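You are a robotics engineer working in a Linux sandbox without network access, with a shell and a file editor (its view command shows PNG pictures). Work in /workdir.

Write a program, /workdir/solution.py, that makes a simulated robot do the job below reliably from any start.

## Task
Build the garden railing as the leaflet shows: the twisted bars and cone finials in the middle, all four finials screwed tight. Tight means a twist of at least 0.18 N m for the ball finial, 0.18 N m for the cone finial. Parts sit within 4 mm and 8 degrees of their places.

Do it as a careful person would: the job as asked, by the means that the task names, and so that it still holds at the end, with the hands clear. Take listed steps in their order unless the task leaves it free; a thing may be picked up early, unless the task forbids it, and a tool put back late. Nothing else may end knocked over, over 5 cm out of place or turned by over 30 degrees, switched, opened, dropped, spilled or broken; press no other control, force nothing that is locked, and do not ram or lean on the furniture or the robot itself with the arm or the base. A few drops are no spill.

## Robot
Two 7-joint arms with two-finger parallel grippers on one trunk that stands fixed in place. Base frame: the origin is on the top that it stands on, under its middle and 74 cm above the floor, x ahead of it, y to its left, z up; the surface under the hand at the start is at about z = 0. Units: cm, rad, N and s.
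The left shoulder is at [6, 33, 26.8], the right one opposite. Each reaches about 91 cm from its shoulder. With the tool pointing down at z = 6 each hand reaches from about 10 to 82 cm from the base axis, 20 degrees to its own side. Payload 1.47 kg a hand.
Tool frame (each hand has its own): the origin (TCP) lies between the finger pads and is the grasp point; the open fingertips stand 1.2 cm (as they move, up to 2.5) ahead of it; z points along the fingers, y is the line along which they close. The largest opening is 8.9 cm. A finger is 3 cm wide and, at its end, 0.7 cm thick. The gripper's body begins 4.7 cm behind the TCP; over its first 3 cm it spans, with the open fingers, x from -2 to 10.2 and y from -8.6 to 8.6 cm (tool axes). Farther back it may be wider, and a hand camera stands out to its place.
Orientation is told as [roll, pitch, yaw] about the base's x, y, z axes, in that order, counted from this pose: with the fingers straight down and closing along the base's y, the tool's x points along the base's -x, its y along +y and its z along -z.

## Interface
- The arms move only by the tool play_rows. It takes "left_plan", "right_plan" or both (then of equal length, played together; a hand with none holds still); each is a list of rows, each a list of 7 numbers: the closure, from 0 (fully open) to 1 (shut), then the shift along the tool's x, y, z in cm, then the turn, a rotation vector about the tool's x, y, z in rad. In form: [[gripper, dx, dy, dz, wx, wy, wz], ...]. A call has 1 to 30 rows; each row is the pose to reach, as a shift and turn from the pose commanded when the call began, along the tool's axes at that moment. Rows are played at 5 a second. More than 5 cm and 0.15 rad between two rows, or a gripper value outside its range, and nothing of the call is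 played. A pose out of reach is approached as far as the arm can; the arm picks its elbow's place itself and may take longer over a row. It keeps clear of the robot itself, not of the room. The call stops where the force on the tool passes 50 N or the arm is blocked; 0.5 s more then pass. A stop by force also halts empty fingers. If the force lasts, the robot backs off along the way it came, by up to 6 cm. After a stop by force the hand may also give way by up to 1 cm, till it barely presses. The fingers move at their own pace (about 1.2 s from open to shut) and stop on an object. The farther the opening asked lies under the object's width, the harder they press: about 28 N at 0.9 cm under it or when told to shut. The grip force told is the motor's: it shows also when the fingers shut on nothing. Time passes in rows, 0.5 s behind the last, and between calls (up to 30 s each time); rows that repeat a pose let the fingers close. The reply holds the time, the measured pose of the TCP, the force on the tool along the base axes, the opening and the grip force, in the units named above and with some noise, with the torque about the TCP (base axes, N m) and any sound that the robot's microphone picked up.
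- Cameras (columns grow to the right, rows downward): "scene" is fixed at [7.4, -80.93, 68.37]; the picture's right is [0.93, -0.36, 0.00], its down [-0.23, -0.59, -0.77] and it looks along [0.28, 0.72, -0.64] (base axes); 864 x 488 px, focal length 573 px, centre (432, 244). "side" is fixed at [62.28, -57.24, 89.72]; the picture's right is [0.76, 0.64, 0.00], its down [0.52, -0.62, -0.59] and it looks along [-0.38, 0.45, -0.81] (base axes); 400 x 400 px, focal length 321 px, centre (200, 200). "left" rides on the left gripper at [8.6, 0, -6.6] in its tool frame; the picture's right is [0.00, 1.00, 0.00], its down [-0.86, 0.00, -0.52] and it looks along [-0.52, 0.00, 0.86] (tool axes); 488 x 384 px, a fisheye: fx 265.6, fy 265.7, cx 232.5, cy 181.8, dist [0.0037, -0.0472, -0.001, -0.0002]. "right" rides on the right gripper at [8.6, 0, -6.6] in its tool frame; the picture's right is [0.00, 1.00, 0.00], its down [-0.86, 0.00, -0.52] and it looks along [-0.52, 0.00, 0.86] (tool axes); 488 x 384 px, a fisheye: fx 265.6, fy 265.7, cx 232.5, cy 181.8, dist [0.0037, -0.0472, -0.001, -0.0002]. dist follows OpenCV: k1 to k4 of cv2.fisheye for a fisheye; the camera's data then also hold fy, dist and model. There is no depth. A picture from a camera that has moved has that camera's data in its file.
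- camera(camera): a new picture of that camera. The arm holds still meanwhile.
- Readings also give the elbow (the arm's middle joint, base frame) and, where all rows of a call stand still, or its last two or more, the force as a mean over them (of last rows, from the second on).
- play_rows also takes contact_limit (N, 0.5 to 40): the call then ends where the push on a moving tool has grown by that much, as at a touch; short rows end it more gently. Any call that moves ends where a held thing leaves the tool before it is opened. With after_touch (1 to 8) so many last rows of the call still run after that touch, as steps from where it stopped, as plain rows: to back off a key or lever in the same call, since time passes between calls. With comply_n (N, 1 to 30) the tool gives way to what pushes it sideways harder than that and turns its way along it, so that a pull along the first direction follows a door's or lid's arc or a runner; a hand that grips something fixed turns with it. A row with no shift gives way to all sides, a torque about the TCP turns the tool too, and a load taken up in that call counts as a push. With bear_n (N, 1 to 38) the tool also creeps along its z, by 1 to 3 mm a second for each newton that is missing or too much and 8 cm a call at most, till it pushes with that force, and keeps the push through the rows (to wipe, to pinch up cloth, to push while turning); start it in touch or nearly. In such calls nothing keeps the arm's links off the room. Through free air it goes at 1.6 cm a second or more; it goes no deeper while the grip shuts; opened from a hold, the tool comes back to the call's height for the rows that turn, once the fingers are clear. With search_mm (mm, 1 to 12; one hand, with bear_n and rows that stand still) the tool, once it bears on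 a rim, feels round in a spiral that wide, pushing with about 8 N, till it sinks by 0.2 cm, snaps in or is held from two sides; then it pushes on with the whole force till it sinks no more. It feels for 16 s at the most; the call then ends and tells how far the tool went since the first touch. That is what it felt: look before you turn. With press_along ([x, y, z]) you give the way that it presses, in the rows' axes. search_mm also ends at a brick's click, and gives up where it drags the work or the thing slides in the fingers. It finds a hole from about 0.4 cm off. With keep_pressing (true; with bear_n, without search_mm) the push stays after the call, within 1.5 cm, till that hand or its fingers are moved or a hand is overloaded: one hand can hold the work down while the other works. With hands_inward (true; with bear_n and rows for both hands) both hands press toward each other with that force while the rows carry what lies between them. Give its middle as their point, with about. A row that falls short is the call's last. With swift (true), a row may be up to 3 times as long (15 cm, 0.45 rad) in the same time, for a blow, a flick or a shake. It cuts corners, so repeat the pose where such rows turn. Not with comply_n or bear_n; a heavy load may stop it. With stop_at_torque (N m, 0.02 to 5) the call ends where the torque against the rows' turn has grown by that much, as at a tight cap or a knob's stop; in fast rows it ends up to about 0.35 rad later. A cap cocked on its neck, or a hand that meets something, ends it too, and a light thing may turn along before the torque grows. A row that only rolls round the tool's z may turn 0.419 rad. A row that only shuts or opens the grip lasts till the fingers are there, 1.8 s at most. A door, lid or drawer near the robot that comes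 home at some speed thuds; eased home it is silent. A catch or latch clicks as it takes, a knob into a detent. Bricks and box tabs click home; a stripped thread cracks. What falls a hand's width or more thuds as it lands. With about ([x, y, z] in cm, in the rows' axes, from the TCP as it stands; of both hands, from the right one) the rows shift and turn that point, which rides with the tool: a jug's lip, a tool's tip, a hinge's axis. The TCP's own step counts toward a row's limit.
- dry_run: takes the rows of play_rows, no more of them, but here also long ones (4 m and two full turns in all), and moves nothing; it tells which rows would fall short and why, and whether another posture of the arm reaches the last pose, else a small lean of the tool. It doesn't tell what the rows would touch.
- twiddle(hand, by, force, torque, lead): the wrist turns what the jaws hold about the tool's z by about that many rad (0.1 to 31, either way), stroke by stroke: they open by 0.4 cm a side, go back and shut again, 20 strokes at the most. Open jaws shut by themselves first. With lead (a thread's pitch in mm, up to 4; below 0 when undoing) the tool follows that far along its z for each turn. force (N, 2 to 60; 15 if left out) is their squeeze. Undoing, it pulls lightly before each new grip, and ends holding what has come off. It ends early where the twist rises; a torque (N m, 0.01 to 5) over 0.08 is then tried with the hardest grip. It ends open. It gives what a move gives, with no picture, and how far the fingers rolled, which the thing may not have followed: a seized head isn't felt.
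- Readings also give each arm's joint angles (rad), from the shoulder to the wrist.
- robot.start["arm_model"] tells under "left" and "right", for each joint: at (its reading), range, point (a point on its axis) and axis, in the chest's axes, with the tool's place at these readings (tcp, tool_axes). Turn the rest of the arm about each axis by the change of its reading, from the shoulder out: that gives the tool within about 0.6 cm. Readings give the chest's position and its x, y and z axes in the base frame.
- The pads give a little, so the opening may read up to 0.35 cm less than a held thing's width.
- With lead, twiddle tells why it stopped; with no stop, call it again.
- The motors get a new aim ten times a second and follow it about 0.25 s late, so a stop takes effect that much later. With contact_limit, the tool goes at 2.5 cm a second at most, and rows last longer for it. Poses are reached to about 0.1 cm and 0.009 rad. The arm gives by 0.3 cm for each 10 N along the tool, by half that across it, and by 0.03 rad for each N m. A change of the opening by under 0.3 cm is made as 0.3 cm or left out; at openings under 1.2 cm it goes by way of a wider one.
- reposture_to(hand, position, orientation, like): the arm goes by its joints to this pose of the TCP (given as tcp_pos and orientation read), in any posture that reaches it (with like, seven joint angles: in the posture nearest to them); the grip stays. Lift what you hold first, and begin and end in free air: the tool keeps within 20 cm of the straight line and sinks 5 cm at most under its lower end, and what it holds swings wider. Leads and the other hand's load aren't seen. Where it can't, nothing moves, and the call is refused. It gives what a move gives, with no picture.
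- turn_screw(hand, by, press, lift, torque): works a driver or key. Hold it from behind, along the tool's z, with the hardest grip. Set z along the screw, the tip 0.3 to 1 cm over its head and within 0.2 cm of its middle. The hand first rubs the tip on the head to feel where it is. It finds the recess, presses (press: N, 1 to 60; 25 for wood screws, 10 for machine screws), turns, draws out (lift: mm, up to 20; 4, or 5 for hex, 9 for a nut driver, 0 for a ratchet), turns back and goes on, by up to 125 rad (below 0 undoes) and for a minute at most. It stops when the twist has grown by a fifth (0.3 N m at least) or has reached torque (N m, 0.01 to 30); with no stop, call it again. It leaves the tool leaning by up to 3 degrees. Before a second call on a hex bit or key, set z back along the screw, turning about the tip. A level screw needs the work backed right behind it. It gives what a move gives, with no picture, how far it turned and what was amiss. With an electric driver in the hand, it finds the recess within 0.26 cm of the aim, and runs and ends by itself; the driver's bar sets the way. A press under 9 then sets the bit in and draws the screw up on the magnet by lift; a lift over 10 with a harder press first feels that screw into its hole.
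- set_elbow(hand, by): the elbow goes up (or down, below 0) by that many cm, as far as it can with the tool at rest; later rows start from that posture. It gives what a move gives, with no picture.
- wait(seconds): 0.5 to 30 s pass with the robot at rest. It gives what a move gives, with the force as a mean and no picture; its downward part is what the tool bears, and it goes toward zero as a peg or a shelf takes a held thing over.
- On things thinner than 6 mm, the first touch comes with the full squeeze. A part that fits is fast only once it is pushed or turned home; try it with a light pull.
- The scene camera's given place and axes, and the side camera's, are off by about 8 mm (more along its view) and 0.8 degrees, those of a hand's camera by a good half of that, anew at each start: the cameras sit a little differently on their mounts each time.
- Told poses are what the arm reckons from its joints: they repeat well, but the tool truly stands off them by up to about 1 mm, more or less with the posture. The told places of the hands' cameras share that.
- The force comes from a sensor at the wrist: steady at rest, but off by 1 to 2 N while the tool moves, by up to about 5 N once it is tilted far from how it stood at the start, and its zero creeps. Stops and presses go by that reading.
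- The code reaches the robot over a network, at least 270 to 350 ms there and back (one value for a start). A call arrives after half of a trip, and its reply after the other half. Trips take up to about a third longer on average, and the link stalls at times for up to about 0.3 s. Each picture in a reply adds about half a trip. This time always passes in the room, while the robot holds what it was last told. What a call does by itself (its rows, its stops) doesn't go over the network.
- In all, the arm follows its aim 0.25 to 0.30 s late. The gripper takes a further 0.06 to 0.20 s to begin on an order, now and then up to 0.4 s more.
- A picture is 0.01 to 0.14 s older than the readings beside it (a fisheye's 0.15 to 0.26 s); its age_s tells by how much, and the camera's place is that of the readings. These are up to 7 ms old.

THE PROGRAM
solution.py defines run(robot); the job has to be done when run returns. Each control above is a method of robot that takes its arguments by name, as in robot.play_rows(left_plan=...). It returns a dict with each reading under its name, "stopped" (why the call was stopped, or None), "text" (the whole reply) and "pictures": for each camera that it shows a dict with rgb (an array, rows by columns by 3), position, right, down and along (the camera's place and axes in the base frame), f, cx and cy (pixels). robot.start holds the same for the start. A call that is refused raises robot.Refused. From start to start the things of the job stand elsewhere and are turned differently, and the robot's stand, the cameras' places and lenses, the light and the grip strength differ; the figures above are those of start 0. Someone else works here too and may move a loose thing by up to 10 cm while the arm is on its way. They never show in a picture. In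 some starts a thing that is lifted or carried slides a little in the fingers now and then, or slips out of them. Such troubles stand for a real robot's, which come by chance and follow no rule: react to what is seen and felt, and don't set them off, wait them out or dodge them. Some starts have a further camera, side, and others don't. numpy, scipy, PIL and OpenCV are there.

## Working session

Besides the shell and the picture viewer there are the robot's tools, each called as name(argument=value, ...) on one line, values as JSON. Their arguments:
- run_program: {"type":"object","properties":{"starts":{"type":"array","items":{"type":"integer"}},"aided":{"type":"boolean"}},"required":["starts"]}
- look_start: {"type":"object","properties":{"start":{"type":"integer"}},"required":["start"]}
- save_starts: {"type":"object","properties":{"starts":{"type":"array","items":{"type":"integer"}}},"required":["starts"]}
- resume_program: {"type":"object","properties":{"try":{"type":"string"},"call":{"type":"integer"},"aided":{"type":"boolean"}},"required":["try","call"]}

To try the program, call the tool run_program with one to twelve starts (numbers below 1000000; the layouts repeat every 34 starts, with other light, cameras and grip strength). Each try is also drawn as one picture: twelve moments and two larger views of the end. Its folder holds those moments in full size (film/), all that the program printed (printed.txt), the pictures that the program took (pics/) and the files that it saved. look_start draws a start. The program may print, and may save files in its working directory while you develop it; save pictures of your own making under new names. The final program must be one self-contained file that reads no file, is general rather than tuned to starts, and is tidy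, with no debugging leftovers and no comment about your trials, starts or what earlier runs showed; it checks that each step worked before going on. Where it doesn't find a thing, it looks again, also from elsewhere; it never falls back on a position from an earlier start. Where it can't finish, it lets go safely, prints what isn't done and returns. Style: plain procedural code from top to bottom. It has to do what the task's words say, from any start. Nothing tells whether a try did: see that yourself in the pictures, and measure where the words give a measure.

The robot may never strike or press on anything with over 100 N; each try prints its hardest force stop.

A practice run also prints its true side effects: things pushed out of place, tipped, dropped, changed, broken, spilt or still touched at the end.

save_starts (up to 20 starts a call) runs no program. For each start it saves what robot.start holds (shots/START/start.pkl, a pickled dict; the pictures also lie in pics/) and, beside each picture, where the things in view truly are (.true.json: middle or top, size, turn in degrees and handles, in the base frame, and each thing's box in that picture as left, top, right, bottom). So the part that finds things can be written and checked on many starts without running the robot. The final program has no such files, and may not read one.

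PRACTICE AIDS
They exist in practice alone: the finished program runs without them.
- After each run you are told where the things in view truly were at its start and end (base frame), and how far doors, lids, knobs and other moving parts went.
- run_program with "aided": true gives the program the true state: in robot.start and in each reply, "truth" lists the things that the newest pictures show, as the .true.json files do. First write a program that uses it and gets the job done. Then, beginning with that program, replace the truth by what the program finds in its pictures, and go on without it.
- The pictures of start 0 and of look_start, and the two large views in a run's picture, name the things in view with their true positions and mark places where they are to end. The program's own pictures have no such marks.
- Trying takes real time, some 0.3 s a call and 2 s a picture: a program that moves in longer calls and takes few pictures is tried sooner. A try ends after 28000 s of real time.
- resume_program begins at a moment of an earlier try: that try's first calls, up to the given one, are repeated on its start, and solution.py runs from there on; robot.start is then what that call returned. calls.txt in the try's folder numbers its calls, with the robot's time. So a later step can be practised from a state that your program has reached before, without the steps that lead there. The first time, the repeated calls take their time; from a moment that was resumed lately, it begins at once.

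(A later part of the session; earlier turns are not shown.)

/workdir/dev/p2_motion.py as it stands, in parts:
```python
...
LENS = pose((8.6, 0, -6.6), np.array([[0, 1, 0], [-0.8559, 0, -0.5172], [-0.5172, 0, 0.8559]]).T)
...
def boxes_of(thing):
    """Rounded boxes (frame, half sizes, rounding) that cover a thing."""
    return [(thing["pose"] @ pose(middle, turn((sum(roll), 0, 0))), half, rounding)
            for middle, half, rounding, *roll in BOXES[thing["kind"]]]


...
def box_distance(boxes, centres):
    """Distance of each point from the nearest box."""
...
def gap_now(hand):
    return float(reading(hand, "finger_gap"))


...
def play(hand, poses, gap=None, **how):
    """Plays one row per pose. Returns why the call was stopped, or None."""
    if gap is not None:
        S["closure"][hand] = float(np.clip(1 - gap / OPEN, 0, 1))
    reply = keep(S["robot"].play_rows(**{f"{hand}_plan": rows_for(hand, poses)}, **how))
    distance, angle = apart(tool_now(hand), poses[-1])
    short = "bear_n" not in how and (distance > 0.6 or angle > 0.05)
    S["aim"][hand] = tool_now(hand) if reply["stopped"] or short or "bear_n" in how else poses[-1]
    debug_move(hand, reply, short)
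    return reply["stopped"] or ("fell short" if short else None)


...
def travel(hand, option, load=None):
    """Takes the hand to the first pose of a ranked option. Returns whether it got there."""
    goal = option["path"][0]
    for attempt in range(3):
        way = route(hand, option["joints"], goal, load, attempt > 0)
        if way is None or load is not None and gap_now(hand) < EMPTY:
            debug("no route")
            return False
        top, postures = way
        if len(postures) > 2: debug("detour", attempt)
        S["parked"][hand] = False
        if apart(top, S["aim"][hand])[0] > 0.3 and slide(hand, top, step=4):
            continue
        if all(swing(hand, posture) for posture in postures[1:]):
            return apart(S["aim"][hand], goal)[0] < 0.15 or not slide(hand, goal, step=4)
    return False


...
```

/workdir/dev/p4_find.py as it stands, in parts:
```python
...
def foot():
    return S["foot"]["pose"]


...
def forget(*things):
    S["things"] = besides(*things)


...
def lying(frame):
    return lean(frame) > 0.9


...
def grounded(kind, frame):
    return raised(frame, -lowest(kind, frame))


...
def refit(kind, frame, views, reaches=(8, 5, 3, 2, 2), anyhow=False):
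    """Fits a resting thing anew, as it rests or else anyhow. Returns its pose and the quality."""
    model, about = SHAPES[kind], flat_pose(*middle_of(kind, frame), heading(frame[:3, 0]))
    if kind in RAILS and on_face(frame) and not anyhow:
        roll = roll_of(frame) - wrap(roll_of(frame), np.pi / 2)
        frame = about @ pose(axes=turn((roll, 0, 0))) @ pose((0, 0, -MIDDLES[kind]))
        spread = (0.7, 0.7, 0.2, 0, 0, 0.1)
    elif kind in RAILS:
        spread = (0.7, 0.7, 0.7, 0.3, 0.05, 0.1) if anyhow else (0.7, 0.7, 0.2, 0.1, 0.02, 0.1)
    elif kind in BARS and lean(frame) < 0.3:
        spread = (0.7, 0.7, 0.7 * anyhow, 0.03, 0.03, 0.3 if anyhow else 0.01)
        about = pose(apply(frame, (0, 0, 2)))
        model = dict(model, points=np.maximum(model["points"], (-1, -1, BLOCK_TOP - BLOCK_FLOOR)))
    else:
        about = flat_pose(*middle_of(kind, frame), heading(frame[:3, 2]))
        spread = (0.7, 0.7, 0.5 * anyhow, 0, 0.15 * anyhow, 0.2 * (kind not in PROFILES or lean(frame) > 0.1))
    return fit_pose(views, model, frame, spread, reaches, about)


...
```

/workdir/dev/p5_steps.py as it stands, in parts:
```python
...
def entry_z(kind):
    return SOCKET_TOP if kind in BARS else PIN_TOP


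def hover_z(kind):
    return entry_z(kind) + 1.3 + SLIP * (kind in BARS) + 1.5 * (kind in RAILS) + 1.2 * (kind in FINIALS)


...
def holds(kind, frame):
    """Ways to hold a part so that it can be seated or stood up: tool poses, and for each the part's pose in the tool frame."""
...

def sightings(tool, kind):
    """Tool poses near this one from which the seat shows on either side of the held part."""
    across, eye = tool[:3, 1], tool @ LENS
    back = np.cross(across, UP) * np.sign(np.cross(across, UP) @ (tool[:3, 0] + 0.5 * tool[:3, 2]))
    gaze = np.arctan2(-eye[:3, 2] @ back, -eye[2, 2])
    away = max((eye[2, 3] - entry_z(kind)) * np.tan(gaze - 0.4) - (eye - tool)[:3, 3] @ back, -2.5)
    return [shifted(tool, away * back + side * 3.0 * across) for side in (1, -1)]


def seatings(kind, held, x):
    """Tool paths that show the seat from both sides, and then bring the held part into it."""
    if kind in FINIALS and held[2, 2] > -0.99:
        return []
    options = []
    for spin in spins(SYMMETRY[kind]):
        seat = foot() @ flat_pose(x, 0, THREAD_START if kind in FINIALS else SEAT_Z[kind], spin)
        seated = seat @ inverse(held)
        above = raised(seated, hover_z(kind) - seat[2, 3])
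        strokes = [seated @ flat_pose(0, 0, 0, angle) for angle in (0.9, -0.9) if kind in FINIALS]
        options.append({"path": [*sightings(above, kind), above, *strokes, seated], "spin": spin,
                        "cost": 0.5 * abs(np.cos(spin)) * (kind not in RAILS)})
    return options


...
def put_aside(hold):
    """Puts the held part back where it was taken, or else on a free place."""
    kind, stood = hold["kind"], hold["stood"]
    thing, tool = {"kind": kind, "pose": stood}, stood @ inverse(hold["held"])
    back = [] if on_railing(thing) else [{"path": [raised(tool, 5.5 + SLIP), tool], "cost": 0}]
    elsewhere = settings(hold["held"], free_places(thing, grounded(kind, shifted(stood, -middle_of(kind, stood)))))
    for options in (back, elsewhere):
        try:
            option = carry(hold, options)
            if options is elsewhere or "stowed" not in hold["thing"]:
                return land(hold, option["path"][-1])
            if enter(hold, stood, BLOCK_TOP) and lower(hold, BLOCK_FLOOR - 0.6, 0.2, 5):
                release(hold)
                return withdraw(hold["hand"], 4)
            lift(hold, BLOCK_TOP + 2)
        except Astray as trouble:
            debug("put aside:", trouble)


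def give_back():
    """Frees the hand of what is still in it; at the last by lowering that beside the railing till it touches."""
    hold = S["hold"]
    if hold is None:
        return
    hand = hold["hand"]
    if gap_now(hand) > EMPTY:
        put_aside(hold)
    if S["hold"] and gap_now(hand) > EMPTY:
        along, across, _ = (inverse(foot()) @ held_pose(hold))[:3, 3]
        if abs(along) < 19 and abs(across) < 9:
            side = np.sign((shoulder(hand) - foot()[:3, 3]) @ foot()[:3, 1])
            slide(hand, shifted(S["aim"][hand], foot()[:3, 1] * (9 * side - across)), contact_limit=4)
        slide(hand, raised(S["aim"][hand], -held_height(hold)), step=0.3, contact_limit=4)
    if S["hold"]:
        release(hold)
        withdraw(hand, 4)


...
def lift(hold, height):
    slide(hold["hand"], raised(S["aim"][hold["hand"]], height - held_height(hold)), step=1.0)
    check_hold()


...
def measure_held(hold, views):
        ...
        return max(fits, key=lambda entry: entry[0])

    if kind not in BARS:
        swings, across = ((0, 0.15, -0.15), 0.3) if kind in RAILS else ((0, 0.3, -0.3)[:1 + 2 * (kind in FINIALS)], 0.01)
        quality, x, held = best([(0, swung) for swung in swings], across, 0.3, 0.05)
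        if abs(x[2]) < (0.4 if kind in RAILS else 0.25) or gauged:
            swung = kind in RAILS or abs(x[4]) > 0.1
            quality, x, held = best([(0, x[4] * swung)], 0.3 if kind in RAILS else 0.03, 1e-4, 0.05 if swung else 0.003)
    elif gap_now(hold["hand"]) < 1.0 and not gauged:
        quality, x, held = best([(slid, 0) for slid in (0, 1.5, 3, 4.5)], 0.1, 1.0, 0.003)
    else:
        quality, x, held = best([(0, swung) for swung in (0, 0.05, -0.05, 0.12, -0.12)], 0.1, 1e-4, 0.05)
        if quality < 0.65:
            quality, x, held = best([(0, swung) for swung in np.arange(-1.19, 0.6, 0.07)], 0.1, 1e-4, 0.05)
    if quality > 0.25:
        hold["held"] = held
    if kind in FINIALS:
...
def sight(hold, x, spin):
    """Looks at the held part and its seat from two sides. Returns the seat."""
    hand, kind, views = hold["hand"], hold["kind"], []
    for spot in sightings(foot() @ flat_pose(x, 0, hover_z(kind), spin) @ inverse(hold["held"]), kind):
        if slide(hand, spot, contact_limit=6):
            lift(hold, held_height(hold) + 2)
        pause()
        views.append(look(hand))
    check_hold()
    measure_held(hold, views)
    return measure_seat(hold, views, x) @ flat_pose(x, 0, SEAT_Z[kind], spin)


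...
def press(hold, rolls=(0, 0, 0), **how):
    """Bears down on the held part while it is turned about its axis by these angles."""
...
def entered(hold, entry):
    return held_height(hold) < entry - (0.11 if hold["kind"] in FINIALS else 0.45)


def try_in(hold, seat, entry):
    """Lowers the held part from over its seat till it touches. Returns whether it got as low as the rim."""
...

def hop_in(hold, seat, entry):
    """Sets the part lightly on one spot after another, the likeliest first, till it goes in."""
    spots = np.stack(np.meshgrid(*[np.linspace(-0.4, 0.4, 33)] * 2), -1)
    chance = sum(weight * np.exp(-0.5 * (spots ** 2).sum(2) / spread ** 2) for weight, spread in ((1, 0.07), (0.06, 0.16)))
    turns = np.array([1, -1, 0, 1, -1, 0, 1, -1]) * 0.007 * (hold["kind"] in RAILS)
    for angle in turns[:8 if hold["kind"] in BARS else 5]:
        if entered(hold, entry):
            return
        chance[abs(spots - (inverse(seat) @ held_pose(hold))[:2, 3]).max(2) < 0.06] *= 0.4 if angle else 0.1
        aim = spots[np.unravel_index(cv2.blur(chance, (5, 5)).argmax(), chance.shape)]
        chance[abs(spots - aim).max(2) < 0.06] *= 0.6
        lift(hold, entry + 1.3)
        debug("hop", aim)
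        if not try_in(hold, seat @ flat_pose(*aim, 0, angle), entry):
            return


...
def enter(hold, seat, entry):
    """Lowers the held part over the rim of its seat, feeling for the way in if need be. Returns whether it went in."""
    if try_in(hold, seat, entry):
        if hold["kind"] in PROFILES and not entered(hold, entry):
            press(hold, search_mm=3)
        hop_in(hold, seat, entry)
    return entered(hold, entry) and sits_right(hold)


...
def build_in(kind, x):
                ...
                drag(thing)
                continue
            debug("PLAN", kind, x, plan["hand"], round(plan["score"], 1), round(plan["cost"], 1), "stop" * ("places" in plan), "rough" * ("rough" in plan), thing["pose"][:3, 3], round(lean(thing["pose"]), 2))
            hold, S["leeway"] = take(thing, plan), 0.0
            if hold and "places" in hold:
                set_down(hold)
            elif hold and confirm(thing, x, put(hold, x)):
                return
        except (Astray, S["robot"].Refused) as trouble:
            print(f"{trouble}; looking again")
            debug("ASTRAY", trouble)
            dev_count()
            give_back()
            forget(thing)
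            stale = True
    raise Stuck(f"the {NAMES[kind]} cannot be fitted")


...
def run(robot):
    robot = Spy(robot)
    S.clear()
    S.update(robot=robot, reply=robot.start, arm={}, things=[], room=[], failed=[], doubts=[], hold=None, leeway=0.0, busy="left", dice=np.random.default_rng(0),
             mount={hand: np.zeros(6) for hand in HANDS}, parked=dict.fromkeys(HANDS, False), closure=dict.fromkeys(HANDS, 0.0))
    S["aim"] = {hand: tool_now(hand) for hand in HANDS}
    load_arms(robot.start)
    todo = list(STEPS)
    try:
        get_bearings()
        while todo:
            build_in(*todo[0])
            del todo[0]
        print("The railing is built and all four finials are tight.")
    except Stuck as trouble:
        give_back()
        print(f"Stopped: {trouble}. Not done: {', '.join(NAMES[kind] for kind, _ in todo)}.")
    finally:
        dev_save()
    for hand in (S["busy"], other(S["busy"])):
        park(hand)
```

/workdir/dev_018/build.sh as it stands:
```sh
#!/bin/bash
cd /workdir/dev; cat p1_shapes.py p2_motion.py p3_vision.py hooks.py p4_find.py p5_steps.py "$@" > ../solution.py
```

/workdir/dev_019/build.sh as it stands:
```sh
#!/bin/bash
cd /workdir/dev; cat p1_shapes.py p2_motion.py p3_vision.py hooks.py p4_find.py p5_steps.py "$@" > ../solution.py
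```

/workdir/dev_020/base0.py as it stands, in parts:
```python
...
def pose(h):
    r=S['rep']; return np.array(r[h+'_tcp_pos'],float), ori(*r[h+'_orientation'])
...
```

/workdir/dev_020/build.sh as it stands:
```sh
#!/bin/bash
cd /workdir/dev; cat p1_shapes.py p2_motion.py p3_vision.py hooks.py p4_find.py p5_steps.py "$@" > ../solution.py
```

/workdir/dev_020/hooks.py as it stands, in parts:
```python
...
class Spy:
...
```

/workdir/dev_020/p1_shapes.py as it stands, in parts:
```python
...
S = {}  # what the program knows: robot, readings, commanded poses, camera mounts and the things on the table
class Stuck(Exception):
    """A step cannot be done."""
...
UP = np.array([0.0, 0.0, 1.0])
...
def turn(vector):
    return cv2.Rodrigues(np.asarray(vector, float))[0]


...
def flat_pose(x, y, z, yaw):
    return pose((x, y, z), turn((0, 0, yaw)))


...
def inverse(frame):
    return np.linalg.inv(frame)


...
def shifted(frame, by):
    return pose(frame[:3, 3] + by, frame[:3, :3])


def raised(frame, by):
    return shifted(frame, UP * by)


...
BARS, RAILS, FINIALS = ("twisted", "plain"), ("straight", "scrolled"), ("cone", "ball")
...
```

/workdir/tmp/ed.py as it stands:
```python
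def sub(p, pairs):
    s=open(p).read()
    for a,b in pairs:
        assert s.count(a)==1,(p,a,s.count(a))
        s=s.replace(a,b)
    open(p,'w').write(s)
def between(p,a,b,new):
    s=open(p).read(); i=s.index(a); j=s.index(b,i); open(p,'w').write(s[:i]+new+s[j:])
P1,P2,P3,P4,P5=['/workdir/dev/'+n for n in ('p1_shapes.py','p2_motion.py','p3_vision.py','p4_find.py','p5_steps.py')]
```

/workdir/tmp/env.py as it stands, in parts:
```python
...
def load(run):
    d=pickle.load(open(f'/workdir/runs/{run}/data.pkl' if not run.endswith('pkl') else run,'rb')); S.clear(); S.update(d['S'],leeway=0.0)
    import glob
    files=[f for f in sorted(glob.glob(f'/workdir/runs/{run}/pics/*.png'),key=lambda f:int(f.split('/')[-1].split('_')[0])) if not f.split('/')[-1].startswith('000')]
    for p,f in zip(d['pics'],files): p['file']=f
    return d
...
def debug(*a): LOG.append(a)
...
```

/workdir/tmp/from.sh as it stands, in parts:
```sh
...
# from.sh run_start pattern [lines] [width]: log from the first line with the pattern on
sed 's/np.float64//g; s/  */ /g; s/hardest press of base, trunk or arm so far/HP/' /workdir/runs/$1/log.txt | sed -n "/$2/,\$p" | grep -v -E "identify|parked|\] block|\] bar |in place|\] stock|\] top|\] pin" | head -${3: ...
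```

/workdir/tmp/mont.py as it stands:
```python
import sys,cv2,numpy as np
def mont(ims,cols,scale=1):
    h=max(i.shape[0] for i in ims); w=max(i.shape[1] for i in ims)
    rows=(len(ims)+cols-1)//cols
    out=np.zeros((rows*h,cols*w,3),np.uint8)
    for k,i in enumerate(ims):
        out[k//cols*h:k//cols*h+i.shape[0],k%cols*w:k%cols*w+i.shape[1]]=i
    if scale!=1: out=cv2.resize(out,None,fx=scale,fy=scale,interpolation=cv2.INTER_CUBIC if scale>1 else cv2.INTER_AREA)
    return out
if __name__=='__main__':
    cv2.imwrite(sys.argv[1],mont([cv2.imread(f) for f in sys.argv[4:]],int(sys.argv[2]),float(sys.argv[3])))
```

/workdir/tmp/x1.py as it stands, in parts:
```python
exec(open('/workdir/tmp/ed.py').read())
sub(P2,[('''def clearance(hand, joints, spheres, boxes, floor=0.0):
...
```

```bash
cd /workdir && for f in runs/01[4-9]_*/log.txt runs/020_*/log.txt; do grep -B1 -E "\] in .* gap 0\.[78]" $f | sed 's/np.float64//g; s/  */ /g' | grep -v "^--" | paste - - | awk -v f=$(basename $(dirname $f)) '{print f, $0}' | sed -E 's/F \[.*//; s/TRUE//' | awk '{split($2,a,"["); t=a[2]; if (t-p>200 || t<p) print; p=t}' | cut -c1-200; done
```

```text
014_start144 [546 p58]  twisted bar [20.5, -1.4, 14.4] [4.9, 23.9] -86.0 1	[549 p58] in -0.79 [20.53, -1.65, 19.99] [-0.002, 0.024, -1.503] 
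016_start175 [326 p42] MOVE [28.7, -11.07, 20.73] [-0.009, -0.009, -3.141] 
016_start192 [1191 p66]  plain bar [26.3, -6.4, 14.4] [4.9, 23.9] -5.0 1	[1194 p66] in -0.73 [26.08, -6.33, 20.08] [0.0, -0.012, -0.082] 
017_start205 [331 p39]  plain bar [39.3, -5.3, 14.5] [5.0, 24.1] -105.0 1	[335 p39] in -0.79 [39.4, -5.14, 22.53] [0.009, 0.026, 1.314] 
020_start260 [332 p38]  twisted bar [25.2, -22.3, 10.7] [1.2, 20.2] -5.0 0	[332 p38] in -0.02 [25.83, -14.38, 22.32] [0.005, -0.003, -0.087] 
020_start268 [301 p36]  twisted bar [23.4, -16.0, 14.0] [4.4, 23.5] -173.0 1	[301 p36] in -0.17 [23.44, -15.9, 22.26] [0.003, 0.016, -3.135] 
```

```bash
cd /workdir && cat tmp/pics.py; cat tmp/env.py; python3 tmp/pics.py 020_start268 "[107,110,111,126,127,143]" 3 1
```

```text
exec(open('/workdir/tmp/env.py').read())
import re
d=load(sys.argv[1]); ims=[]
box=tuple(map(int,sys.argv[5].split(','))) if len(sys.argv)>5 else (0,0,488,384); g=float(sys.argv[6]) if len(sys.argv)>6 else .8
sel=sys.argv[2]
for i,p in enumerate(d['pics']):
    if (i in eval(f'list(np.r_[{sel}])') if re.match(r'^[\d,:]+$',sel) else re.search(sel,p['label'])):
        im=np.uint8(255*(rgb_of(p)[box[1]:box[3],box[0]:box[2],::-1]/255.)**g); im=cv2.resize(im,None,fx=float(sys.argv[4]),fy=float(sys.argv[4]),interpolation=cv2.INTER_AREA if float(sys.argv[4])<1 else cv2.INTER_CUBIC)
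        cv2.putText(im,f"{i} {p['hand'][0]} {p['label']}",(3,14),0,.5,(0,0,255),1); ims.append(im)
save(ims,int(sys.argv[3]))
import sys,pickle
sys.path.insert(0,'/workdir/tmp')
src=''.join(open(f'/workdir/dev/{n}').read() for n in open('/workdir/dev/parts.txt').read().split())
exec(src)
from mont import mont
def load(run):
    d=pickle.load(open(f'/workdir/runs/{run}/data.pkl' if not run.endswith('pkl') else run,'rb')); S.clear(); S.update(d['S'],leeway=0.0)
    import glob
    files=[f for f in sorted(glob.glob(f'/workdir/runs/{run}/pics/*.png'),key=lambda f:int(f.split('/')[-1].split('_')[0])) if not f.split('/')[-1].startswith('000')]
    for p,f in zip(d['pics'],files): p['file']=f
    return d
def rgb_of(p): return p['rgb'] if 'rgb' in p else cv2.imread(p['file'])[:,:,::-1].copy()
def view_of(p):
    v=dict(p,rgb=rgb_of(p)); v['dist']=[float(k) for k in v['dist']]; v['image']=cv2.GaussianBlur(np.float32(v['rgb']),(0,0),.6); v['free']=np.ones(v['image'].shape[:2],np.uint8)
    if v['hand']: remount(v)
    return v
def overlay(v,items,box=None,sc=3,g=.7):
    x0,y0,x1,y1=box or (0,0,v['rgb'].shape[1],v['rgb'].shape[0])
    im=np.uint8(255*(v['rgb'][y0:y1,x0:x1,::-1]/255.)**g); im=cv2.resize(im,None,fx=sc,fy=sc,interpolation=cv2.INTER_CUBIC)
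    for it in items:
        if isinstance(it,np.ndarray): px=project(v,it)
        else:
            m=outline(v,apply(it[1],it[0]['points']),it[0])
            if not m: continue
            px=m[3]
        for p in px:
            q=((p-(x0,y0)+.5)*sc-.5)
            if abs(q).max()<1e4: cv2.circle(im,(int(q[0]*16),int(q[1]*16)),16,(0,255,0),-1,cv2.LINE_AA,4)
    return im
def save(ims,cols): cv2.imwrite('/workdir/tmp/a.png',mont(ims,cols,1))
def truths(d):
    allt={}
    for T in [d['start'].get('truth',[])]+[p['truth'] or [] for p in d['pics']]:
        for t in T: allt[t['name'],tuple(np.round(np.array(t['centre'])/2)) if t['name'] not in ('foot rail','railing leaflet','bar block','rail rest') else 0]=t
    out=[]
    for t in allt.values():
        if not any(u['name']==t['name'] and norm(np.array(u['centre'])-t['centre'])<1 for u in out): out.append(t)
    return out
SURVEY=[136,137,138,139,140,141,142,144,145,153,157,158]
KIND={'foot rail':'foot','plain bar':'plain','twisted bar':'twisted','copper knuckle':'knuckle','straight rail':'straight','scrolled rail':'scrolled','ball finial':'ball','cone finial':'cone','bar block':'block','rail rest':'rest','railing leaflet':'leaflet'}
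HALF={'foot':2.3,'plain':9.5,'twisted':9.5,'knuckle':1.5,'straight':.4,'scrolled':1.6,'ball':1.95,'cone':2.75,'block':2,'rest':.6,'leaflet':13.3}
LOG=[]
def debug(*a): LOG.append(a)
def compare(things,T):
    out=[]
    for t in things:
        grp=[g for g in (RAILS,BARS,('knuckle',),FINIALS) if t['kind'] in g]
        if not grp: continue
        C=[u for u in T if KIND[u['name']] in grp[0]]
        if not C: out.append(t['kind'][:3]+'?'); continue
        mid=apply(t['pose'],(0,0,HALF[t['kind']])); u=min(C,key=lambda u:norm(mid-u['centre']))
        e=mid-u['centre']; tl=np.degrees(lean(t['pose'])); dt=abs(tl-u['tilt'])
        if t['kind'] in('knuckle','straight'): dt=min(dt,abs(180-tl-u['tilt']))
        bad=norm(e)>.6 or dt>15 or KIND[u['name']]!=t['kind']
        out.append((bad,f"{'BAD ' if bad else ''}{t['kind'][:3]}{'/'+u['name'][:3] if KIND[u['name']]!=t['kind'] else ''} e{norm(e[:2]):.1f},{e[2]:.1f} t{tl:.0f}/{u['tilt']}"))
    return outTraceback (most recent call last):
  File "/workdir/tmp/pics.py", line 10, in <module>
    save(ims,int(sys.argv[3]))
    ~~~~^^^^^^^^^^^^^^^^^^^^^^
  File "<string>", line 30, in save
  File "/workdir/tmp/mont.py", line 3, in mont
    h=max(i.shape[0] for i in ims); w=max(i.shape[1] for i in ims)
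ValueError: max() iterable argument is empty
```

```bash
cd /workdir && python3 tmp/pics.py 020_start268 "107,110,111,126,127,143" 3 1
```

```text
(no output)
```

View /workdir/tmp/a.png

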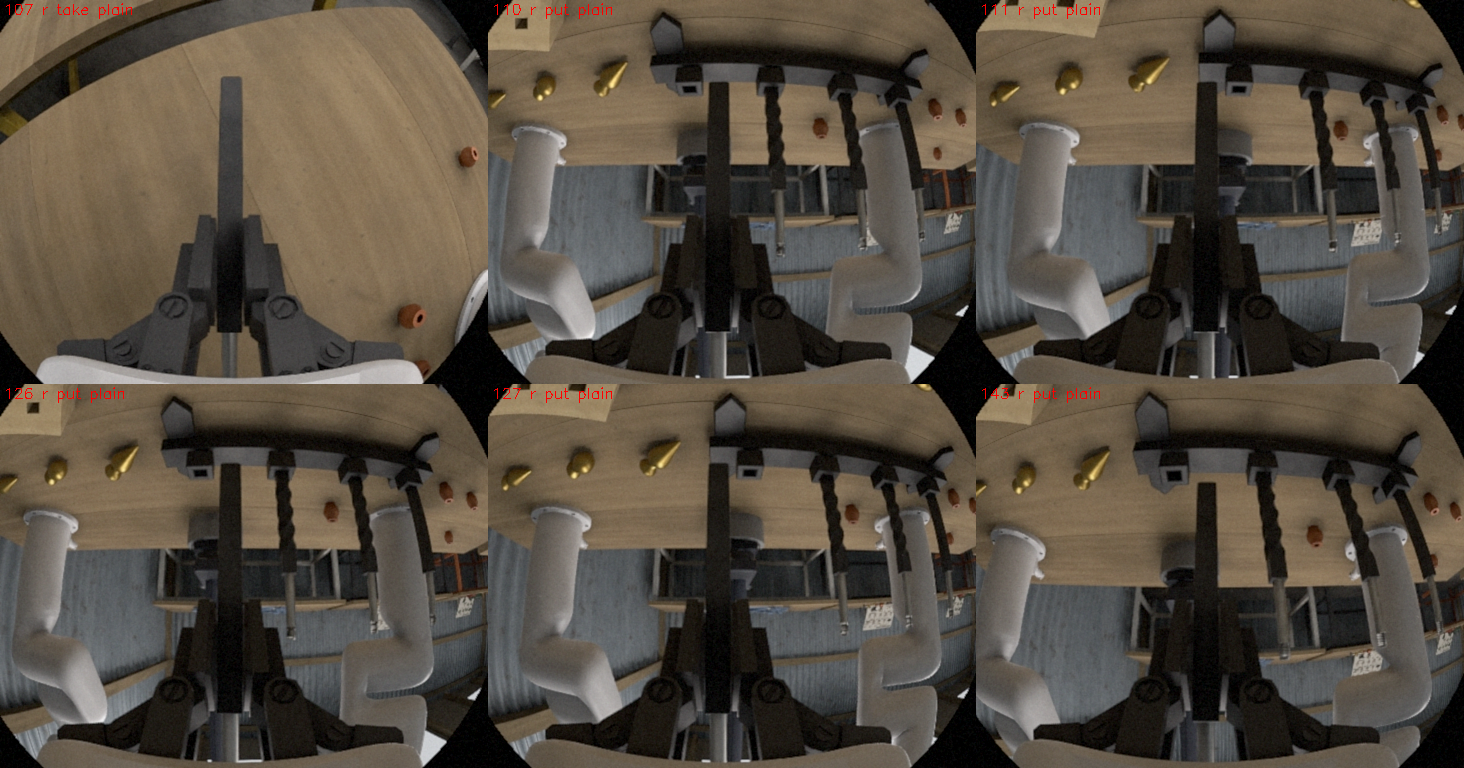

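```bash
cd /workdir && cat > tmp/s1.py <<'E'
exec(open('/workdir/tmp/env.py').read())
d=load('020_start268')
for kind in BARS:
  for frame in (flat_pose(40,0,.8,0), grounded(kind,pose((40,0,0),turn((0,np.pi/2,0))))):
    for h in holds(kind,frame)[:5 if not lying(frame) else 3]:
        held=h['helds'][0]; above=flat_pose(0,0,hover_z(kind),0); tool=above@inverse(held)
        across, eye = tool[:3, 1], tool @ LENS
        back = np.cross(across, UP) * np.sign(np.cross(across, UP) @ (tool[:3, 0] + 0.5 * tool[:3, 2]))
        gaze, to_end = [np.arctan2(-way @ back, -way[2]) for way in (eye[:3, 2], (above - eye)[:3, 3])]
        s=sightings(tool,kind)[0]@LENS
        seat=np.arctan2(s[:3,3]@back, s[2,3]-4.6)
        print(kind,lying(frame),'tilt %.2f gaze %.2f end %.2f seat %.2f away %.1f eye z %.1f'%(np.arcsin(tool[2,0]),gaze,to_end,seat,(s-eye)[:3,3]@back,eye[2,3]))
E
python3 tmp/s1.py; python3 tmp/pics.py 020_start265 "43,44,45,46" 4 .8
```

```text
twisted False tilt 0.00 gaze 0.54 end 0.38 seat 0.23 away -2.5 eye z 31.2
twisted False tilt 0.30 gaze 0.24 end 0.25 seat 0.12 away -2.5 eye z 33.4
twisted False tilt -0.30 gaze 0.84 end 0.52 seat 0.46 away 1.1 eye z 28.3
twisted False tilt 0.60 gaze -0.06 end 0.10 seat 0.00 away -2.5 eye z 34.8
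twisted False tilt -0.60 gaze 1.14 end 0.65 seat 0.76 away 8.0 eye z 25.1
twisted True tilt -1.02 gaze 1.56 end 0.91 seat 1.19 away 24.7 eye z 19.6
twisted True tilt -0.77 gaze 1.31 end 0.80 seat 0.96 away 12.4 eye z 22.4
twisted True tilt -0.57 gaze 1.11 end 0.71 seat 0.77 away 6.7 eye z 24.8
plain False tilt 0.00 gaze 0.54 end 0.38 seat 0.23 away -2.5 eye z 31.2
plain False tilt 0.30 gaze 0.24 end 0.25 seat 0.12 away -2.5 eye z 33.4
plain False tilt -0.30 gaze 0.84 end 0.52 seat 0.46 away 1.1 eye z 28.3
plain False tilt 0.60 gaze -0.06 end 0.10 seat 0.00 away -2.5 eye z 34.8
plain False tilt -0.60 gaze 1.14 end 0.65 seat 0.76 away 8.0 eye z 25.1
plain True tilt -1.02 gaze 1.56 end 1.09 seat 1.19 away 17.5 eye z 16.5
plain True tilt -0.77 gaze 1.31 end 0.95 seat 0.97 away 8.4 eye z 19.3
plain True tilt -0.57 gaze 1.11 end 0.83 seat 0.78 away 4.0 eye z 21.7
```

View /workdir/tmp/a.png

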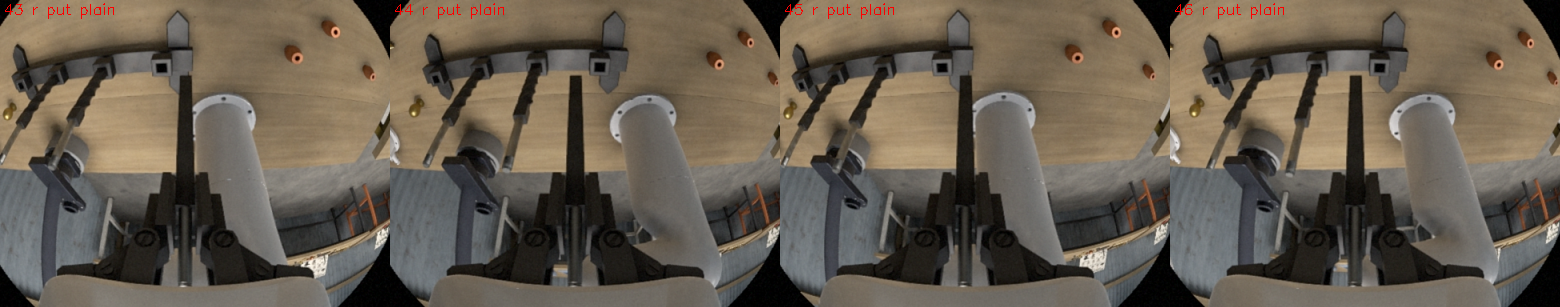

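```bash
cd /workdir && cat tmp/ed.py && cat > tmp/e1.py <<'E'
exec(open('/workdir/tmp/ed.py').read())
between(P5,'def sightings(','def seatings(','''def sightings(kind, held, above):
    """Tool poses from which the seat under this pose shows on either side of the held part, and a bar's end against the table."""
    tool = above @ inverse(held)
    across, eye = tool[:3, 1], tool @ LENS
    back = np.cross(across, UP) * np.sign(np.cross(across, UP) @ (tool[:3, 0] + 0.5 * tool[:3, 2]))
    gaze = np.arctan2(-eye[:3, 2] @ back, -eye[2, 2])
    away = max((eye[2, 3] - entry_z(kind)) * np.tan(gaze - 0.4) - (eye - tool)[:3, 3] @ back, -2.5)
    beyond = above[:3, 3] + np.linspace(0, above[2, 3] / (eye - above)[2, 3], 20)[:, None] * (above - eye)[:3, 3]
    for more in (0, -1, 1, -2, 2, -3, 3, 4, 5, 6, 8):
        shifts = [(away + more) * back + side * 3.0 * across for side in (1, -1)]
        if kind not in BARS or any(box_distance(boxes_of(S["foot"]), beyond + shift).min() > 1.5 for shift in shifts):
            break
    return [shifted(tool, shift) for shift in shifts]


''')
sub(P5,[('''        seated = seat @ inverse(held)
        above = raised(seated, hover_z(kind) - seat[2, 3])
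''','''        seated, above = seat @ inverse(held), raised(seat, hover_z(kind) - seat[2, 3])
'''),
('[*sightings(above, kind), above, *strokes, seated]','[*sightings(kind, held, above), above @ inverse(held), *strokes, seated]'),
('sightings(foot() @ flat_pose(x, 0, hover_z(kind), spin) @ inverse(hold["held"]), kind)','sightings(kind, hold["held"], foot() @ flat_pose(x, 0, hover_z(kind), spin))'),
])
sub(P4,[('spread = (0.7, 0.7, 0.7 * anyhow, 0.03, 0.03, 0.3 if anyhow else 0.01)','spread = (0.7, 0.7, 0.7, 0.03, 0.03, 0.3) if anyhow else (0.7, 0.7, 0, 0.005, 0.005, 0.01)')])
E
python3 tmp/e1.py; cat > tmp/s1.py <<'E'
exec(open('/workdir/tmp/env.py').read())
d=load('020_start268')
for kind in BARS:
  for frame in (flat_pose(40,0,.8,0), grounded(kind,pose((40,0,0),turn((0,np.pi/2,0))))):
    for h in holds(kind,frame)[:5 if not lying(frame) else 3]:
      for x,spin in ((4,np.pi/2),(12,np.pi/2),(12,0)):
        held=h['helds'][0]; above=foot()@flat_pose(x,0,hover_z(kind),spin); tool=above@inverse(held)
        across, eye = tool[:3, 1], tool @ LENS
        back = np.cross(across, UP) * np.sign(np.cross(across, UP) @ (tool[:3, 0] + 0.5 * tool[:3, 2]))
        gaze, to_end = [np.arctan2(-way @ back, -way[2]) for way in (eye[:3, 2], (above - eye)[:3, 3])]
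        s=sightings(kind,held,above)[0]@LENS
        seat=np.arctan2((s-above)[:3,3]@back, s[2,3]-4.6)
        if x==4: print(kind,lying(frame),'tilt %.2f gaze %.2f end %.2f'%(np.arcsin(tool[2,0]),gaze,to_end),end=' | ')
        print('seat %.2f away %.1f'%(seat,(s-eye)[:3,3]@back),end=' | ')
      print()
E
python3 tmp/s1.py
```

```text
def sub(p, pairs):
    s=open(p).read()
    for a,b in pairs:
        assert s.count(a)==1,(p,a,s.count(a))
        s=s.replace(a,b)
    open(p,'w').write(s)
def between(p,a,b,new):
    s=open(p).read(); i=s.index(a); j=s.index(b,i); open(p,'w').write(s[:i]+new+s[j:])
P1,P2,P3,P4,P5=['/workdir/dev/'+n for n in ('p1_shapes.py','p2_motion.py','p3_vision.py','p4_find.py','p5_steps.py')]
twisted False tilt -0.00 gaze 0.54 end 0.38 | seat 0.23 away -2.5 | seat 0.23 away -2.5 | seat 0.23 away -2.5 | 
twisted False tilt 0.30 gaze 0.24 end 0.25 | seat 0.12 away -2.5 | seat 0.12 away -2.5 | seat 0.08 away -3.5 | 
twisted False tilt -0.30 gaze 0.84 end 0.52 | seat 0.42 away 0.1 | seat 0.42 away 0.1 | seat 0.39 away -0.9 | 
twisted False tilt 0.60 gaze -0.06 end 0.10 | seat 0.00 away -2.5 | seat 0.00 away -2.5 | seat -0.06 away -4.5 | 
twisted False tilt -0.60 gaze 1.14 end 0.65 | seat 0.83 away 11.0 | seat 0.83 away 11.0 | seat 0.93 away 16.0 | 
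twisted True tilt -1.02 gaze 1.56 end 0.91 | seat 1.19 away 24.7 | seat 1.19 away 24.7 | seat 1.25 away 32.7 | 
twisted True tilt -0.77 gaze 1.31 end 0.80 | seat 0.98 away 13.4 | seat 0.98 away 13.4 | seat 1.08 away 20.4 | 
twisted True tilt -0.57 gaze 1.11 end 0.71 | seat 0.88 away 11.7 | seat 0.88 away 11.7 | seat 0.94 away 14.7 | 
plain False tilt -0.00 gaze 0.54 end 0.38 | seat 0.23 away -2.5 | seat 0.23 away -2.5 | seat 0.23 away -2.5 | 
plain False tilt 0.30 gaze 0.24 end 0.25 | seat 0.12 away -2.5 | seat 0.12 away -2.5 | seat 0.08 away -3.5 | 
plain False tilt -0.30 gaze 0.84 end 0.52 | seat 0.42 away 0.1 | seat 0.42 away 0.1 | seat 0.39 away -0.9 | 
plain False tilt 0.60 gaze -0.06 end 0.10 | seat 0.00 away -2.5 | seat 0.00 away -2.5 | seat -0.06 away -4.5 | 
plain False tilt -0.60 gaze 1.14 end 0.65 | seat 0.83 away 11.0 | seat 0.83 away 11.0 | seat 0.93 away 16.0 | 
plain True tilt -1.02 gaze 1.56 end 1.09 | seat 1.24 away 22.5 | seat 1.24 away 22.5 | seat 1.27 away 25.5 | 
plain True tilt -0.77 gaze 1.31 end 0.95 | seat 0.90 away 5.4 | seat 0.90 away 5.4 | seat 1.11 away 16.4 | 
plain True tilt -0.57 gaze 1.11 end 0.83 | seat 0.78 away 4.0 | seat 0.78 away 4.0 | seat 0.75 away 3.0 | 
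```

```bash
cd /workdir && cat > tmp/e1.py <<'E'
exec(open('/workdir/tmp/ed.py').read())
sub(P5,[('(0, -1, 1, -2, 2, -3, 3, 4, 5, 6, 8)','(0, -1, 1, -2, 2, -3, 3, 4, 5, 6, 0)'),
('''def hop_in(''','''def held_by_pin(hold):
    return hold["kind"] in BARS and gap_now(hold["hand"]) < 1.0


def turn_in(hold, seat, entry):
    """Tries a bar that may have turned in the fingers at one angle after another, till it goes in."""
    for angle in (0.11, -0.11, 0.22, -0.22, 0.33, -0.33):
        if entered(hold, entry):
            return
        lift(hold, entry + 1.3)
        debug("turn", angle)
        if not try_in(hold, seat @ flat_pose(0, 0, 0, angle), entry):
            return


def hop_in('''),
('''            press(hold, search_mm=3)
        hop_in(''','''            press(hold, search_mm=3)
        if held_by_pin(hold):
            turn_in(hold, seat, entry)
        hop_in('''),
('elif gap_now(hold["hand"]) < 1.0 and not gauged:','elif held_by_pin(hold) and not gauged:'),
])
E
python3 tmp/e1.py; sed -n 286,345p runs/020_start268/log.txt | sed 's/np.float64//g; s/  */ /g' | grep -v identify | cut -c1-190 | head -50
```

```text
[843 p69] in place plain 0.22
[843 p69] in place scrolled 0.78
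[843 p69] in place straight 0.79
[843 p69] in place knuckle 0.79
[843 p69] in place knuckle 0.79
[843 p69] in place knuckle 0.81
[843 p69] in place knuckle 0.71
[843 p69] in place cone 0.8
[843 p69] in place ball 0.77
[843 p69] in place ball 0.79
[843 p69] in place cone 0.78
[843 p69] block 0.83
[843 p69] bar plain -7.5 0.9 0.22
[843 p69] bar twisted -2.5 0.32 0.05
[843 p69] bar plain 2.5 0.27 0.03
[843 p69] bar twisted 7.5 0.21 0.02
[843 p69] line 0.67 (array([ 16.153, -17.999, 0.544]), array([ 0.639, -0.769, -0.001]))
[843 p69] found plain 0.91 [ 17.139 -19.073 0.6 ] 1.57
[850 p69] parked left True
[865 p71] found plain 0.91 [ 17.05 -18.989 0.6 ] 1.57
[865 p71] stock lea[ 61.1 -14.9 0. ] foo[ 23.5 -12. -0. ] scr[ 46.2 -27.7 1.1] str[ 39.7 -34.2 1.2] knu[ 19.7 -44.5 0. ] knu[ 19.9 -35.9 0. ] knu[ 8.9 -19. 0. ] knu[ 1.5 -54.8 0. ] con[22.8 
[865 p71] PLAN plain -12.0 left 2.8 1.0 stop rough [ 11.835 -12.923 0.6 ] 1.57
[874 p71] parked right True
[875 p71] no route
[875 p71] option failed [ 15.184 -16.819 10.427] 1.6939426803588868
[875 p71] PLAN plain -12.0 left 3.3 1.0 stop rough [ 11.835 -12.923 0.6 ] 1.57
[882 p71] detour 0
[886 p71] detour 1
[892 p72] refit plain [ 0.094 0.101 -0. ] 1.57 0.69 0.75 []
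[896 p73] refit plain [-0.022 0.048 0. ] 1.57 0.7 0.7 []
[896 p73] TRUE plain bar [14.4, -15.9, 0.6] [0.0, 1.2] -139.0 90
[902 p73] grip [16.85, -18.52, 3.09] [0.002, 0.499, 2.285] F [1.2, -1.0, 0.5] gap 1.2
[905 p73] no route
[905 p73] option failed [58.232 19.402 7.09 ] 1.7717497410767438
[905 p73] ASTRAY there is no way for the plain bar
[905 p73] put aside: there is no way for the plain bar
[905 p73] refused [ 1.3 0.2 0.1 2.3 -0.8 0.3 1.3] [ 1.4 0. 0. 2.8 -0. -0.2 0. ]
[919 p73] MOVE [13.88, -8.55, 3.12] [0.002, 0.501, 1.763] F [0.9, -0.9, -1.2] gap 1.2
[919 p73] landed 0.02 [13.88, -8.55, 3.12] [0.002, 0.501, 1.763] F [0.9, -0.9, -1.2] gap 1.2
[942 p77] parked left True
[955 p81] railing [ 0.007 -0.006] 0.87
[955 p81] in place scrolled 0.79
[955 p81] in place straight 0.8
[955 p81] in place knuckle 0.79
[955 p81] in place knuckle 0.79
[955 p81] in place knuckle 0.82
[955 p81] in place knuckle 0.72
[955 p81] in place cone 0.81
[955 p81] in place ball 0.76
[955 p81] in place ball 0.79
```

```bash
cd /workdir && sed -n 267,286p runs/020_start268/log.txt | sed 's/np.float64//g; s/  */ /g' | grep -v identify | cut -c1-190; echo;  sed -n 449,490p runs/020_start265/log.txt | sed 's/np.float64//g; s/  */ /g' | cut -c1-210
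```

```text
[743 p55] PLAN plain -12.0 right 6.0 0 [40.893 21.617 0.8 ] 0.0
[747 p55] parked left True
[757 p56] refit plain [0.16 0.046 0. ] 0.01 0.85 0.53 []
[761 p56] TRUE plain bar [40.9, 21.6, 10.3] [0.8, 19.8] -119.0 0
[766 p56] grip [40.86, 21.6, 15.53] [0.003, 0.012, -2.084] F [0.1, -0.3, 0.4] gap 1.2
[782 p58] held plain 5 0.85 [ 0.01 -0. 0. 0. -0.03 0. ]
[782 p58] railing [-0.098 0.048] 0.77
[792 p58] over [-0.038 0.029]
[794 p58] MOVE [23.49, -23.08, 19.45] [0.0, 0.026, -3.142] F [0.1, 0.0, -0.1] gap 1.2
[794 p58] gauge 0.12 [ 0.1 0. -0.1]
[803 p59] MOVE [20.96, -23.25, 24.74] [0.003, 0.033, -3.14] F [0.8, -0.3, 0.1] gap 0.0 stopped in row 2 (right hand): the held thing left the tool; the commanded pose is now the measured one
[810 p60] railing [-0.05 -0.021] 0.8
[810 p60] check plain [((0.03), 0.1), ((0.7), 0.06), ((1.41), 0.07), ((2.28), 0.03), ((2.69), 0.01), ((3.56), -0.01)]
[810 p60] TRUE plain bar [14.4, -15.9, 0.6] [0.0, 1.2] -139.0 90
[814 p61] railing [0.021 0.071] 0.91
[814 p61] check plain [((-0.16), 0.19), ((0.62), 0.06), ((1.55), 0.02), ((1.91), 0.05), ((2.67), 0.08), ((3.27), 0.09)]
[814 p61] TRUE plain bar [14.4, -15.9, 0.6] [0.0, 1.2] -139.0 90
[829 p65] parked right True
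[843 p69] railing [ 0.024 -0.008] 0.85
[843 p69] in place plain 0.22

[1299 p98] ASTRAY the part has left the fingers
[1301 p98] MOVE [37.95, -10.95, 18.3] [0.044, -0.029, -1.711] F [0.1, -0.4, 0.0] gap 5.0
[1320 p102] parked right True
[1336 p106] railing [-0.023 0.055] 0.86
[1336 p106] in place ball 0.75
[1336 p106] in place ball 0.73
[1336 p106] in place cone 0.75
[1336 p106] in place cone 0.73
[1336 p106] block 0.83
[1336 p106] bar twisted -7.5 0.24 0.03
[1336 p106] bar plain -2.5 0.25 0.04
[1336 p106] bar twisted 2.5 0.37 0.04
[1336 p106] bar plain 7.5 0.4 0.05
[1336 p106] line 0.81 (array([ 38.676, -10.126, 0.422]), array([-0.693, -0.721, 0. ]))
[1336 p106] identify [ 37.083 -11.127 0.401] [0.699 0.715 0. ] [('sc0.0', 0.81), ('sc0.0', 0.81), ('sc0.0', 0.81), ('sc0.0', 0.81), ('sc0.0', 0.81), ('sc0.0', 0.81)]
[1336 p106] found scrolled 0.81 [ 37.083 -11.127 0.401] 0.0
[1349 p108] identify [ 37.155 -11.231 0.529] [0.7 0.714 0. ] [('sc0.0', 0.76), ('sc0.0', 0.75), ('sc0.0', 0.75), ('sc0.0', 0.75), ('sc0.0', 0.75), ('sc0.0', 0.75)]
[1349 p108] found scrolled 0.76 [ 37.155 -11.231 0.529] 0.0
[1349 p108] stock lea[ 63. -12.4 0. ] foo[ 19.6 -12.2 -0. ] bal[31.9 22.5 0. ] bal[13.6 10.7 0. ] con[27.6 34.5 0. ] con[30.4 16.2 1.7]L res[ 37.1 -23.7 0. ] blo[45.1 19.7 0. ] scr[ 37.2 -11.2 0.1]
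[1349 p108] PLAN scrolled 0.0 left 6.7 0 [ 37.155 -11.231 0.129] 0.0
[1361 p109] refit scrolled [-0.01 -0.01 -0.027] 0.0 0.89 0.93 []
[1364 p110] refit scrolled [-0.04 0.406 0.034] 0.0 0.04 0.49 []
[1364 p110] ASTRAY the scrolled rail is not where it was
[1381 p114] parked left True
[1396 p118] railing [0.01 0.004] 0.87
[1396 p118] in place ball 0.76
[1396 p118] in place ball 0.72
[1396 p118] in place cone 0.74
[1396 p118] in place cone 0.73
[1396 p118] block 0.84
[1396 p118] bar twisted -7.5 0.23 0.03
[1396 p118] bar plain -2.5 0.28 0.03
[1396 p118] bar twisted 2.5 0.4 0.04
[1396 p118] bar plain 7.5 0.35 0.06
[1396 p118] line 0.81 (array([41.639, -5.019, 0.547]), array([-0.681, -0.732, 0.001]))
[1396 p118] identify [39.913 -6.222 0.4 ] [0.687 0.727 0. ] [('sc0.0', 0.82), ('sc0.0', 0.81), ('sc0.0', 0.81), ('sc0.0', 0.81), ('sc0.0', 0.81), ('sc0.0', 0.78)]
[1396 p118] found scrolled 0.82 [39.913 -6.222 0.4 ] 0.0
[1410 p120] identify [39.878 -6.243 0.439] [-0.688 -0.726 0. ] [('sc0.0', 0.81), ('sc0.0', 0.8), ('sc0.0', 0.8), ('sc0.0', 0.8), ('sc0.0', 0.8), ('sc0.0', 0.8)]
[1410 p120] found scrolled 0.81 [39.878 -6.243 0.439] 0.0
[1410 p120] stock lea[ 63. -12.4 0. ] foo[ 19.6 -12.2 -0. ] bal[31.9 22.5 0. ] bal[13.6 10.7 0. ] con[27.6 34.5 0. ] con[30.4 16.2 1.7]L res[ 37.1 -23.7 0. ] blo[45.1 19.7 0. ] scr[39.9 -6.2 0. ]
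[1410 p120] PLAN scrolled 0.0 right 6.8 0 [39.878 -6.243 0.039] 0.0
[1417 p121] refit scrolled [ 0.041 0.033 -0.01 ] 0.0 0.83 0.93 []
```

```bash
cd /workdir && cat > tmp/e1.py <<'E'
exec(open('/workdir/tmp/ed.py').read())
sub(P5,[('''        except (Astray, S["robot"].Refused) as trouble:
            print(f"{trouble}; looking again")
            debug("ASTRAY", trouble)
''','''        except (Astray, ValueError, S["robot"].Refused) as trouble:
            print(f"{trouble}; looking again")
            debug("ASTRAY", trouble, "" if isinstance(trouble, Astray) else __import__("traceback").format_exc())
'''),
('''            give_back()
            forget(thing)
            stale = True
''','''            give_back()
            forget(thing)
            stale, S["leeway"] = True, 0.0
'''),
('''        except Astray as trouble:
            print(f"{trouble}; looking again")
    raise Stuck("the foot rail''','''        except (Astray, ValueError, S["robot"].Refused) as trouble:
            print(f"{trouble}; looking again")
            debug("ASTRAY", trouble, __import__("traceback").format_exc())
    raise Stuck("the foot rail'''),
('''        except Astray as trouble:
            debug("put aside:", trouble)
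''','''        except Astray as trouble:
            print(f"{trouble}; trying another way to put it down")
'''),
])
sub(P2,[('''        if len(postures) > 2: debug("detour", attempt)
''','''        debug("detour", attempt) if len(postures) > 2 else None
''')])
E
python3 tmp/e1.py
cat > dev/final.py <<'E'
"""Writes the final solution (dev statements removed) to the given path."""
import ast, sys
src = "".join(open(f"/workdir/dev/{n}").read() for n in ("p1_shapes.py", "p2_motion.py", "p3_vision.py", "p4_find.py", "p5_steps.py"))
DEV = {"debug", "debug_move", "say", "label", "tr", "dev_count", "dev_save"}
drop = set()
for node in ast.walk(ast.parse(src)):
    if isinstance(node, ast.Expr):
        value = node.value.body if isinstance(node.value, ast.IfExp) else node.value
        if isinstance(value, ast.Call) and getattr(value.func, "id", "") in DEV:
            drop |= set(range(node.lineno, node.end_lineno + 1))
out = "".join(line for k, line in enumerate(src.splitlines(True), 1) if k not in drop)
out = out.replace("    robot = Spy(robot)\n", "").replace("    finally:\n", "")
ast.parse(out)
open(sys.argv[1], "w").write(out)
E
python3 dev/final.py tmp/final.py && wc -l tmp/final.py && cat tmp/lint.py
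```

```text
2458 tmp/final.py
import ast,builtins,sys
src=open('/workdir/solution.py').read(); t=ast.parse(src)
top=set(dir(builtins))
for n in t.body:
    for m in ([n] if isinstance(n,(ast.FunctionDef,ast.ClassDef)) else []): top.add(m.name)
    if isinstance(n,(ast.Import,ast.ImportFrom)): top|={a.asname or a.name for a in n.names}
    if isinstance(n,ast.Assign): top|={x.id for tg in n.targets for x in ast.walk(tg) if isinstance(x,ast.Name)}
used=set()
for n in t.body:
    if isinstance(n,ast.FunctionDef):
        loc={a.arg for x in ast.walk(n) if isinstance(x,ast.arguments) for a in x.args+x.kwonlyargs+[y for y in (x.vararg,x.kwarg) if y]}|{x.id for x in ast.walk(n) if isinstance(x,ast.Name) and isinstance(x.ctx,ast.Store)}|{x.name for x in ast.walk(n) if isinstance(x,(ast.FunctionDef,ast.ExceptHandler)) and x.name}
        for x in ast.walk(n):
            if isinstance(x,ast.Name) and isinstance(x.ctx,ast.Load) and x.id not in loc|top: print('undefined',n.name,x.id)
        sh=(loc-{n.name})&{m.name for m in t.body if isinstance(m,ast.FunctionDef)}
        for name in sh:
            if any(isinstance(c,ast.Call) and isinstance(c.func,ast.Name) and c.func.id==name for c in ast.walk(n)): print('SHADOW+CALL',n.name,name)
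            elif '-v' in sys.argv: print('shadow',n.name,name)
used={x.id for x in ast.walk(t) if isinstance(x,ast.Name) and isinstance(x.ctx,ast.Load)}
print('unused',sorted(top-set(dir(builtins))-used-{'run'}), 'longest',max(map(len,src.split('\n'))),'lines',src.count('\n'))
```

```bash
cd /workdir && dev/build.sh && python3 tmp/lint.py && cp -r dev dev_021 && cat tmp/m1.py | head -20; python3 tmp/m2.py 2>&1 | tail -5; timeout 500 python3 tmp/f4.py '020_start262' 2>&1 | tail -5 | cut -c1-300
```

```text
unused [] longest 282 lines 2558
exec(open('/workdir/tmp/mock.py').read())
import glob
for run in ('019_start239','019_start240','019_start245','019_start246','019_start247','019_start249','016_start201'):
    R=mock(run); out=[]
    for kind,x in STEPS[-4:]:
        have=[t for t in built() if t['kind']==kind and t['seat'][0,3]==x]
        thing=have[0] if have else {'kind':kind,'pose':foot()@pose((x,0,19.3))}
        if not have: S['things'].append(thing)
        R.width=GRIPS[kind][1]; R.torque=False; t0=time.time(); R.calls.clear()
        ok=fasten(thing,x); out.append((kind[0],x,ok,S['busy'][0],R.calls.count('swing'),R.calls.count('twiddle'),round(time.time()-t0,1)))
    print(run,out,[l for l in LOG if 'route' in l[0] or 'failed' in l[0]])
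there is no way for the cone finial; trying another way to put it down
216 cone else True [24.3 38.5  1.7] [(array([40. , 48.9,  1.7]), 1.76)] [] 23
there is no way for the cone finial; trying another way to put it down
there is no way for the cone finial; trying another way to put it down
216 cone none True [24.3 38.5  1.7] [(array([24.3, 38.5,  1.8]), 1.76)] [] 24
Traceback (most recent call last):
  File "/workdir/tmp/f4.py", line 5, in <module>
    n=next(k for k,p in enumerate(d['pics']) if p['label'].startswith('take')); P=d['pics'][:n]
StopIteration
```

```bash
cd /workdir && timeout 550 python3 tmp/f4.py '020_start263' 2>&1 | tail -5 | cut -c1-400
```

```text
020_start263 | str e0.1,0.1 t0/0 ; scr e0.1,0.0 t29/32 | miss [] asked 8 min 0.73 35
```

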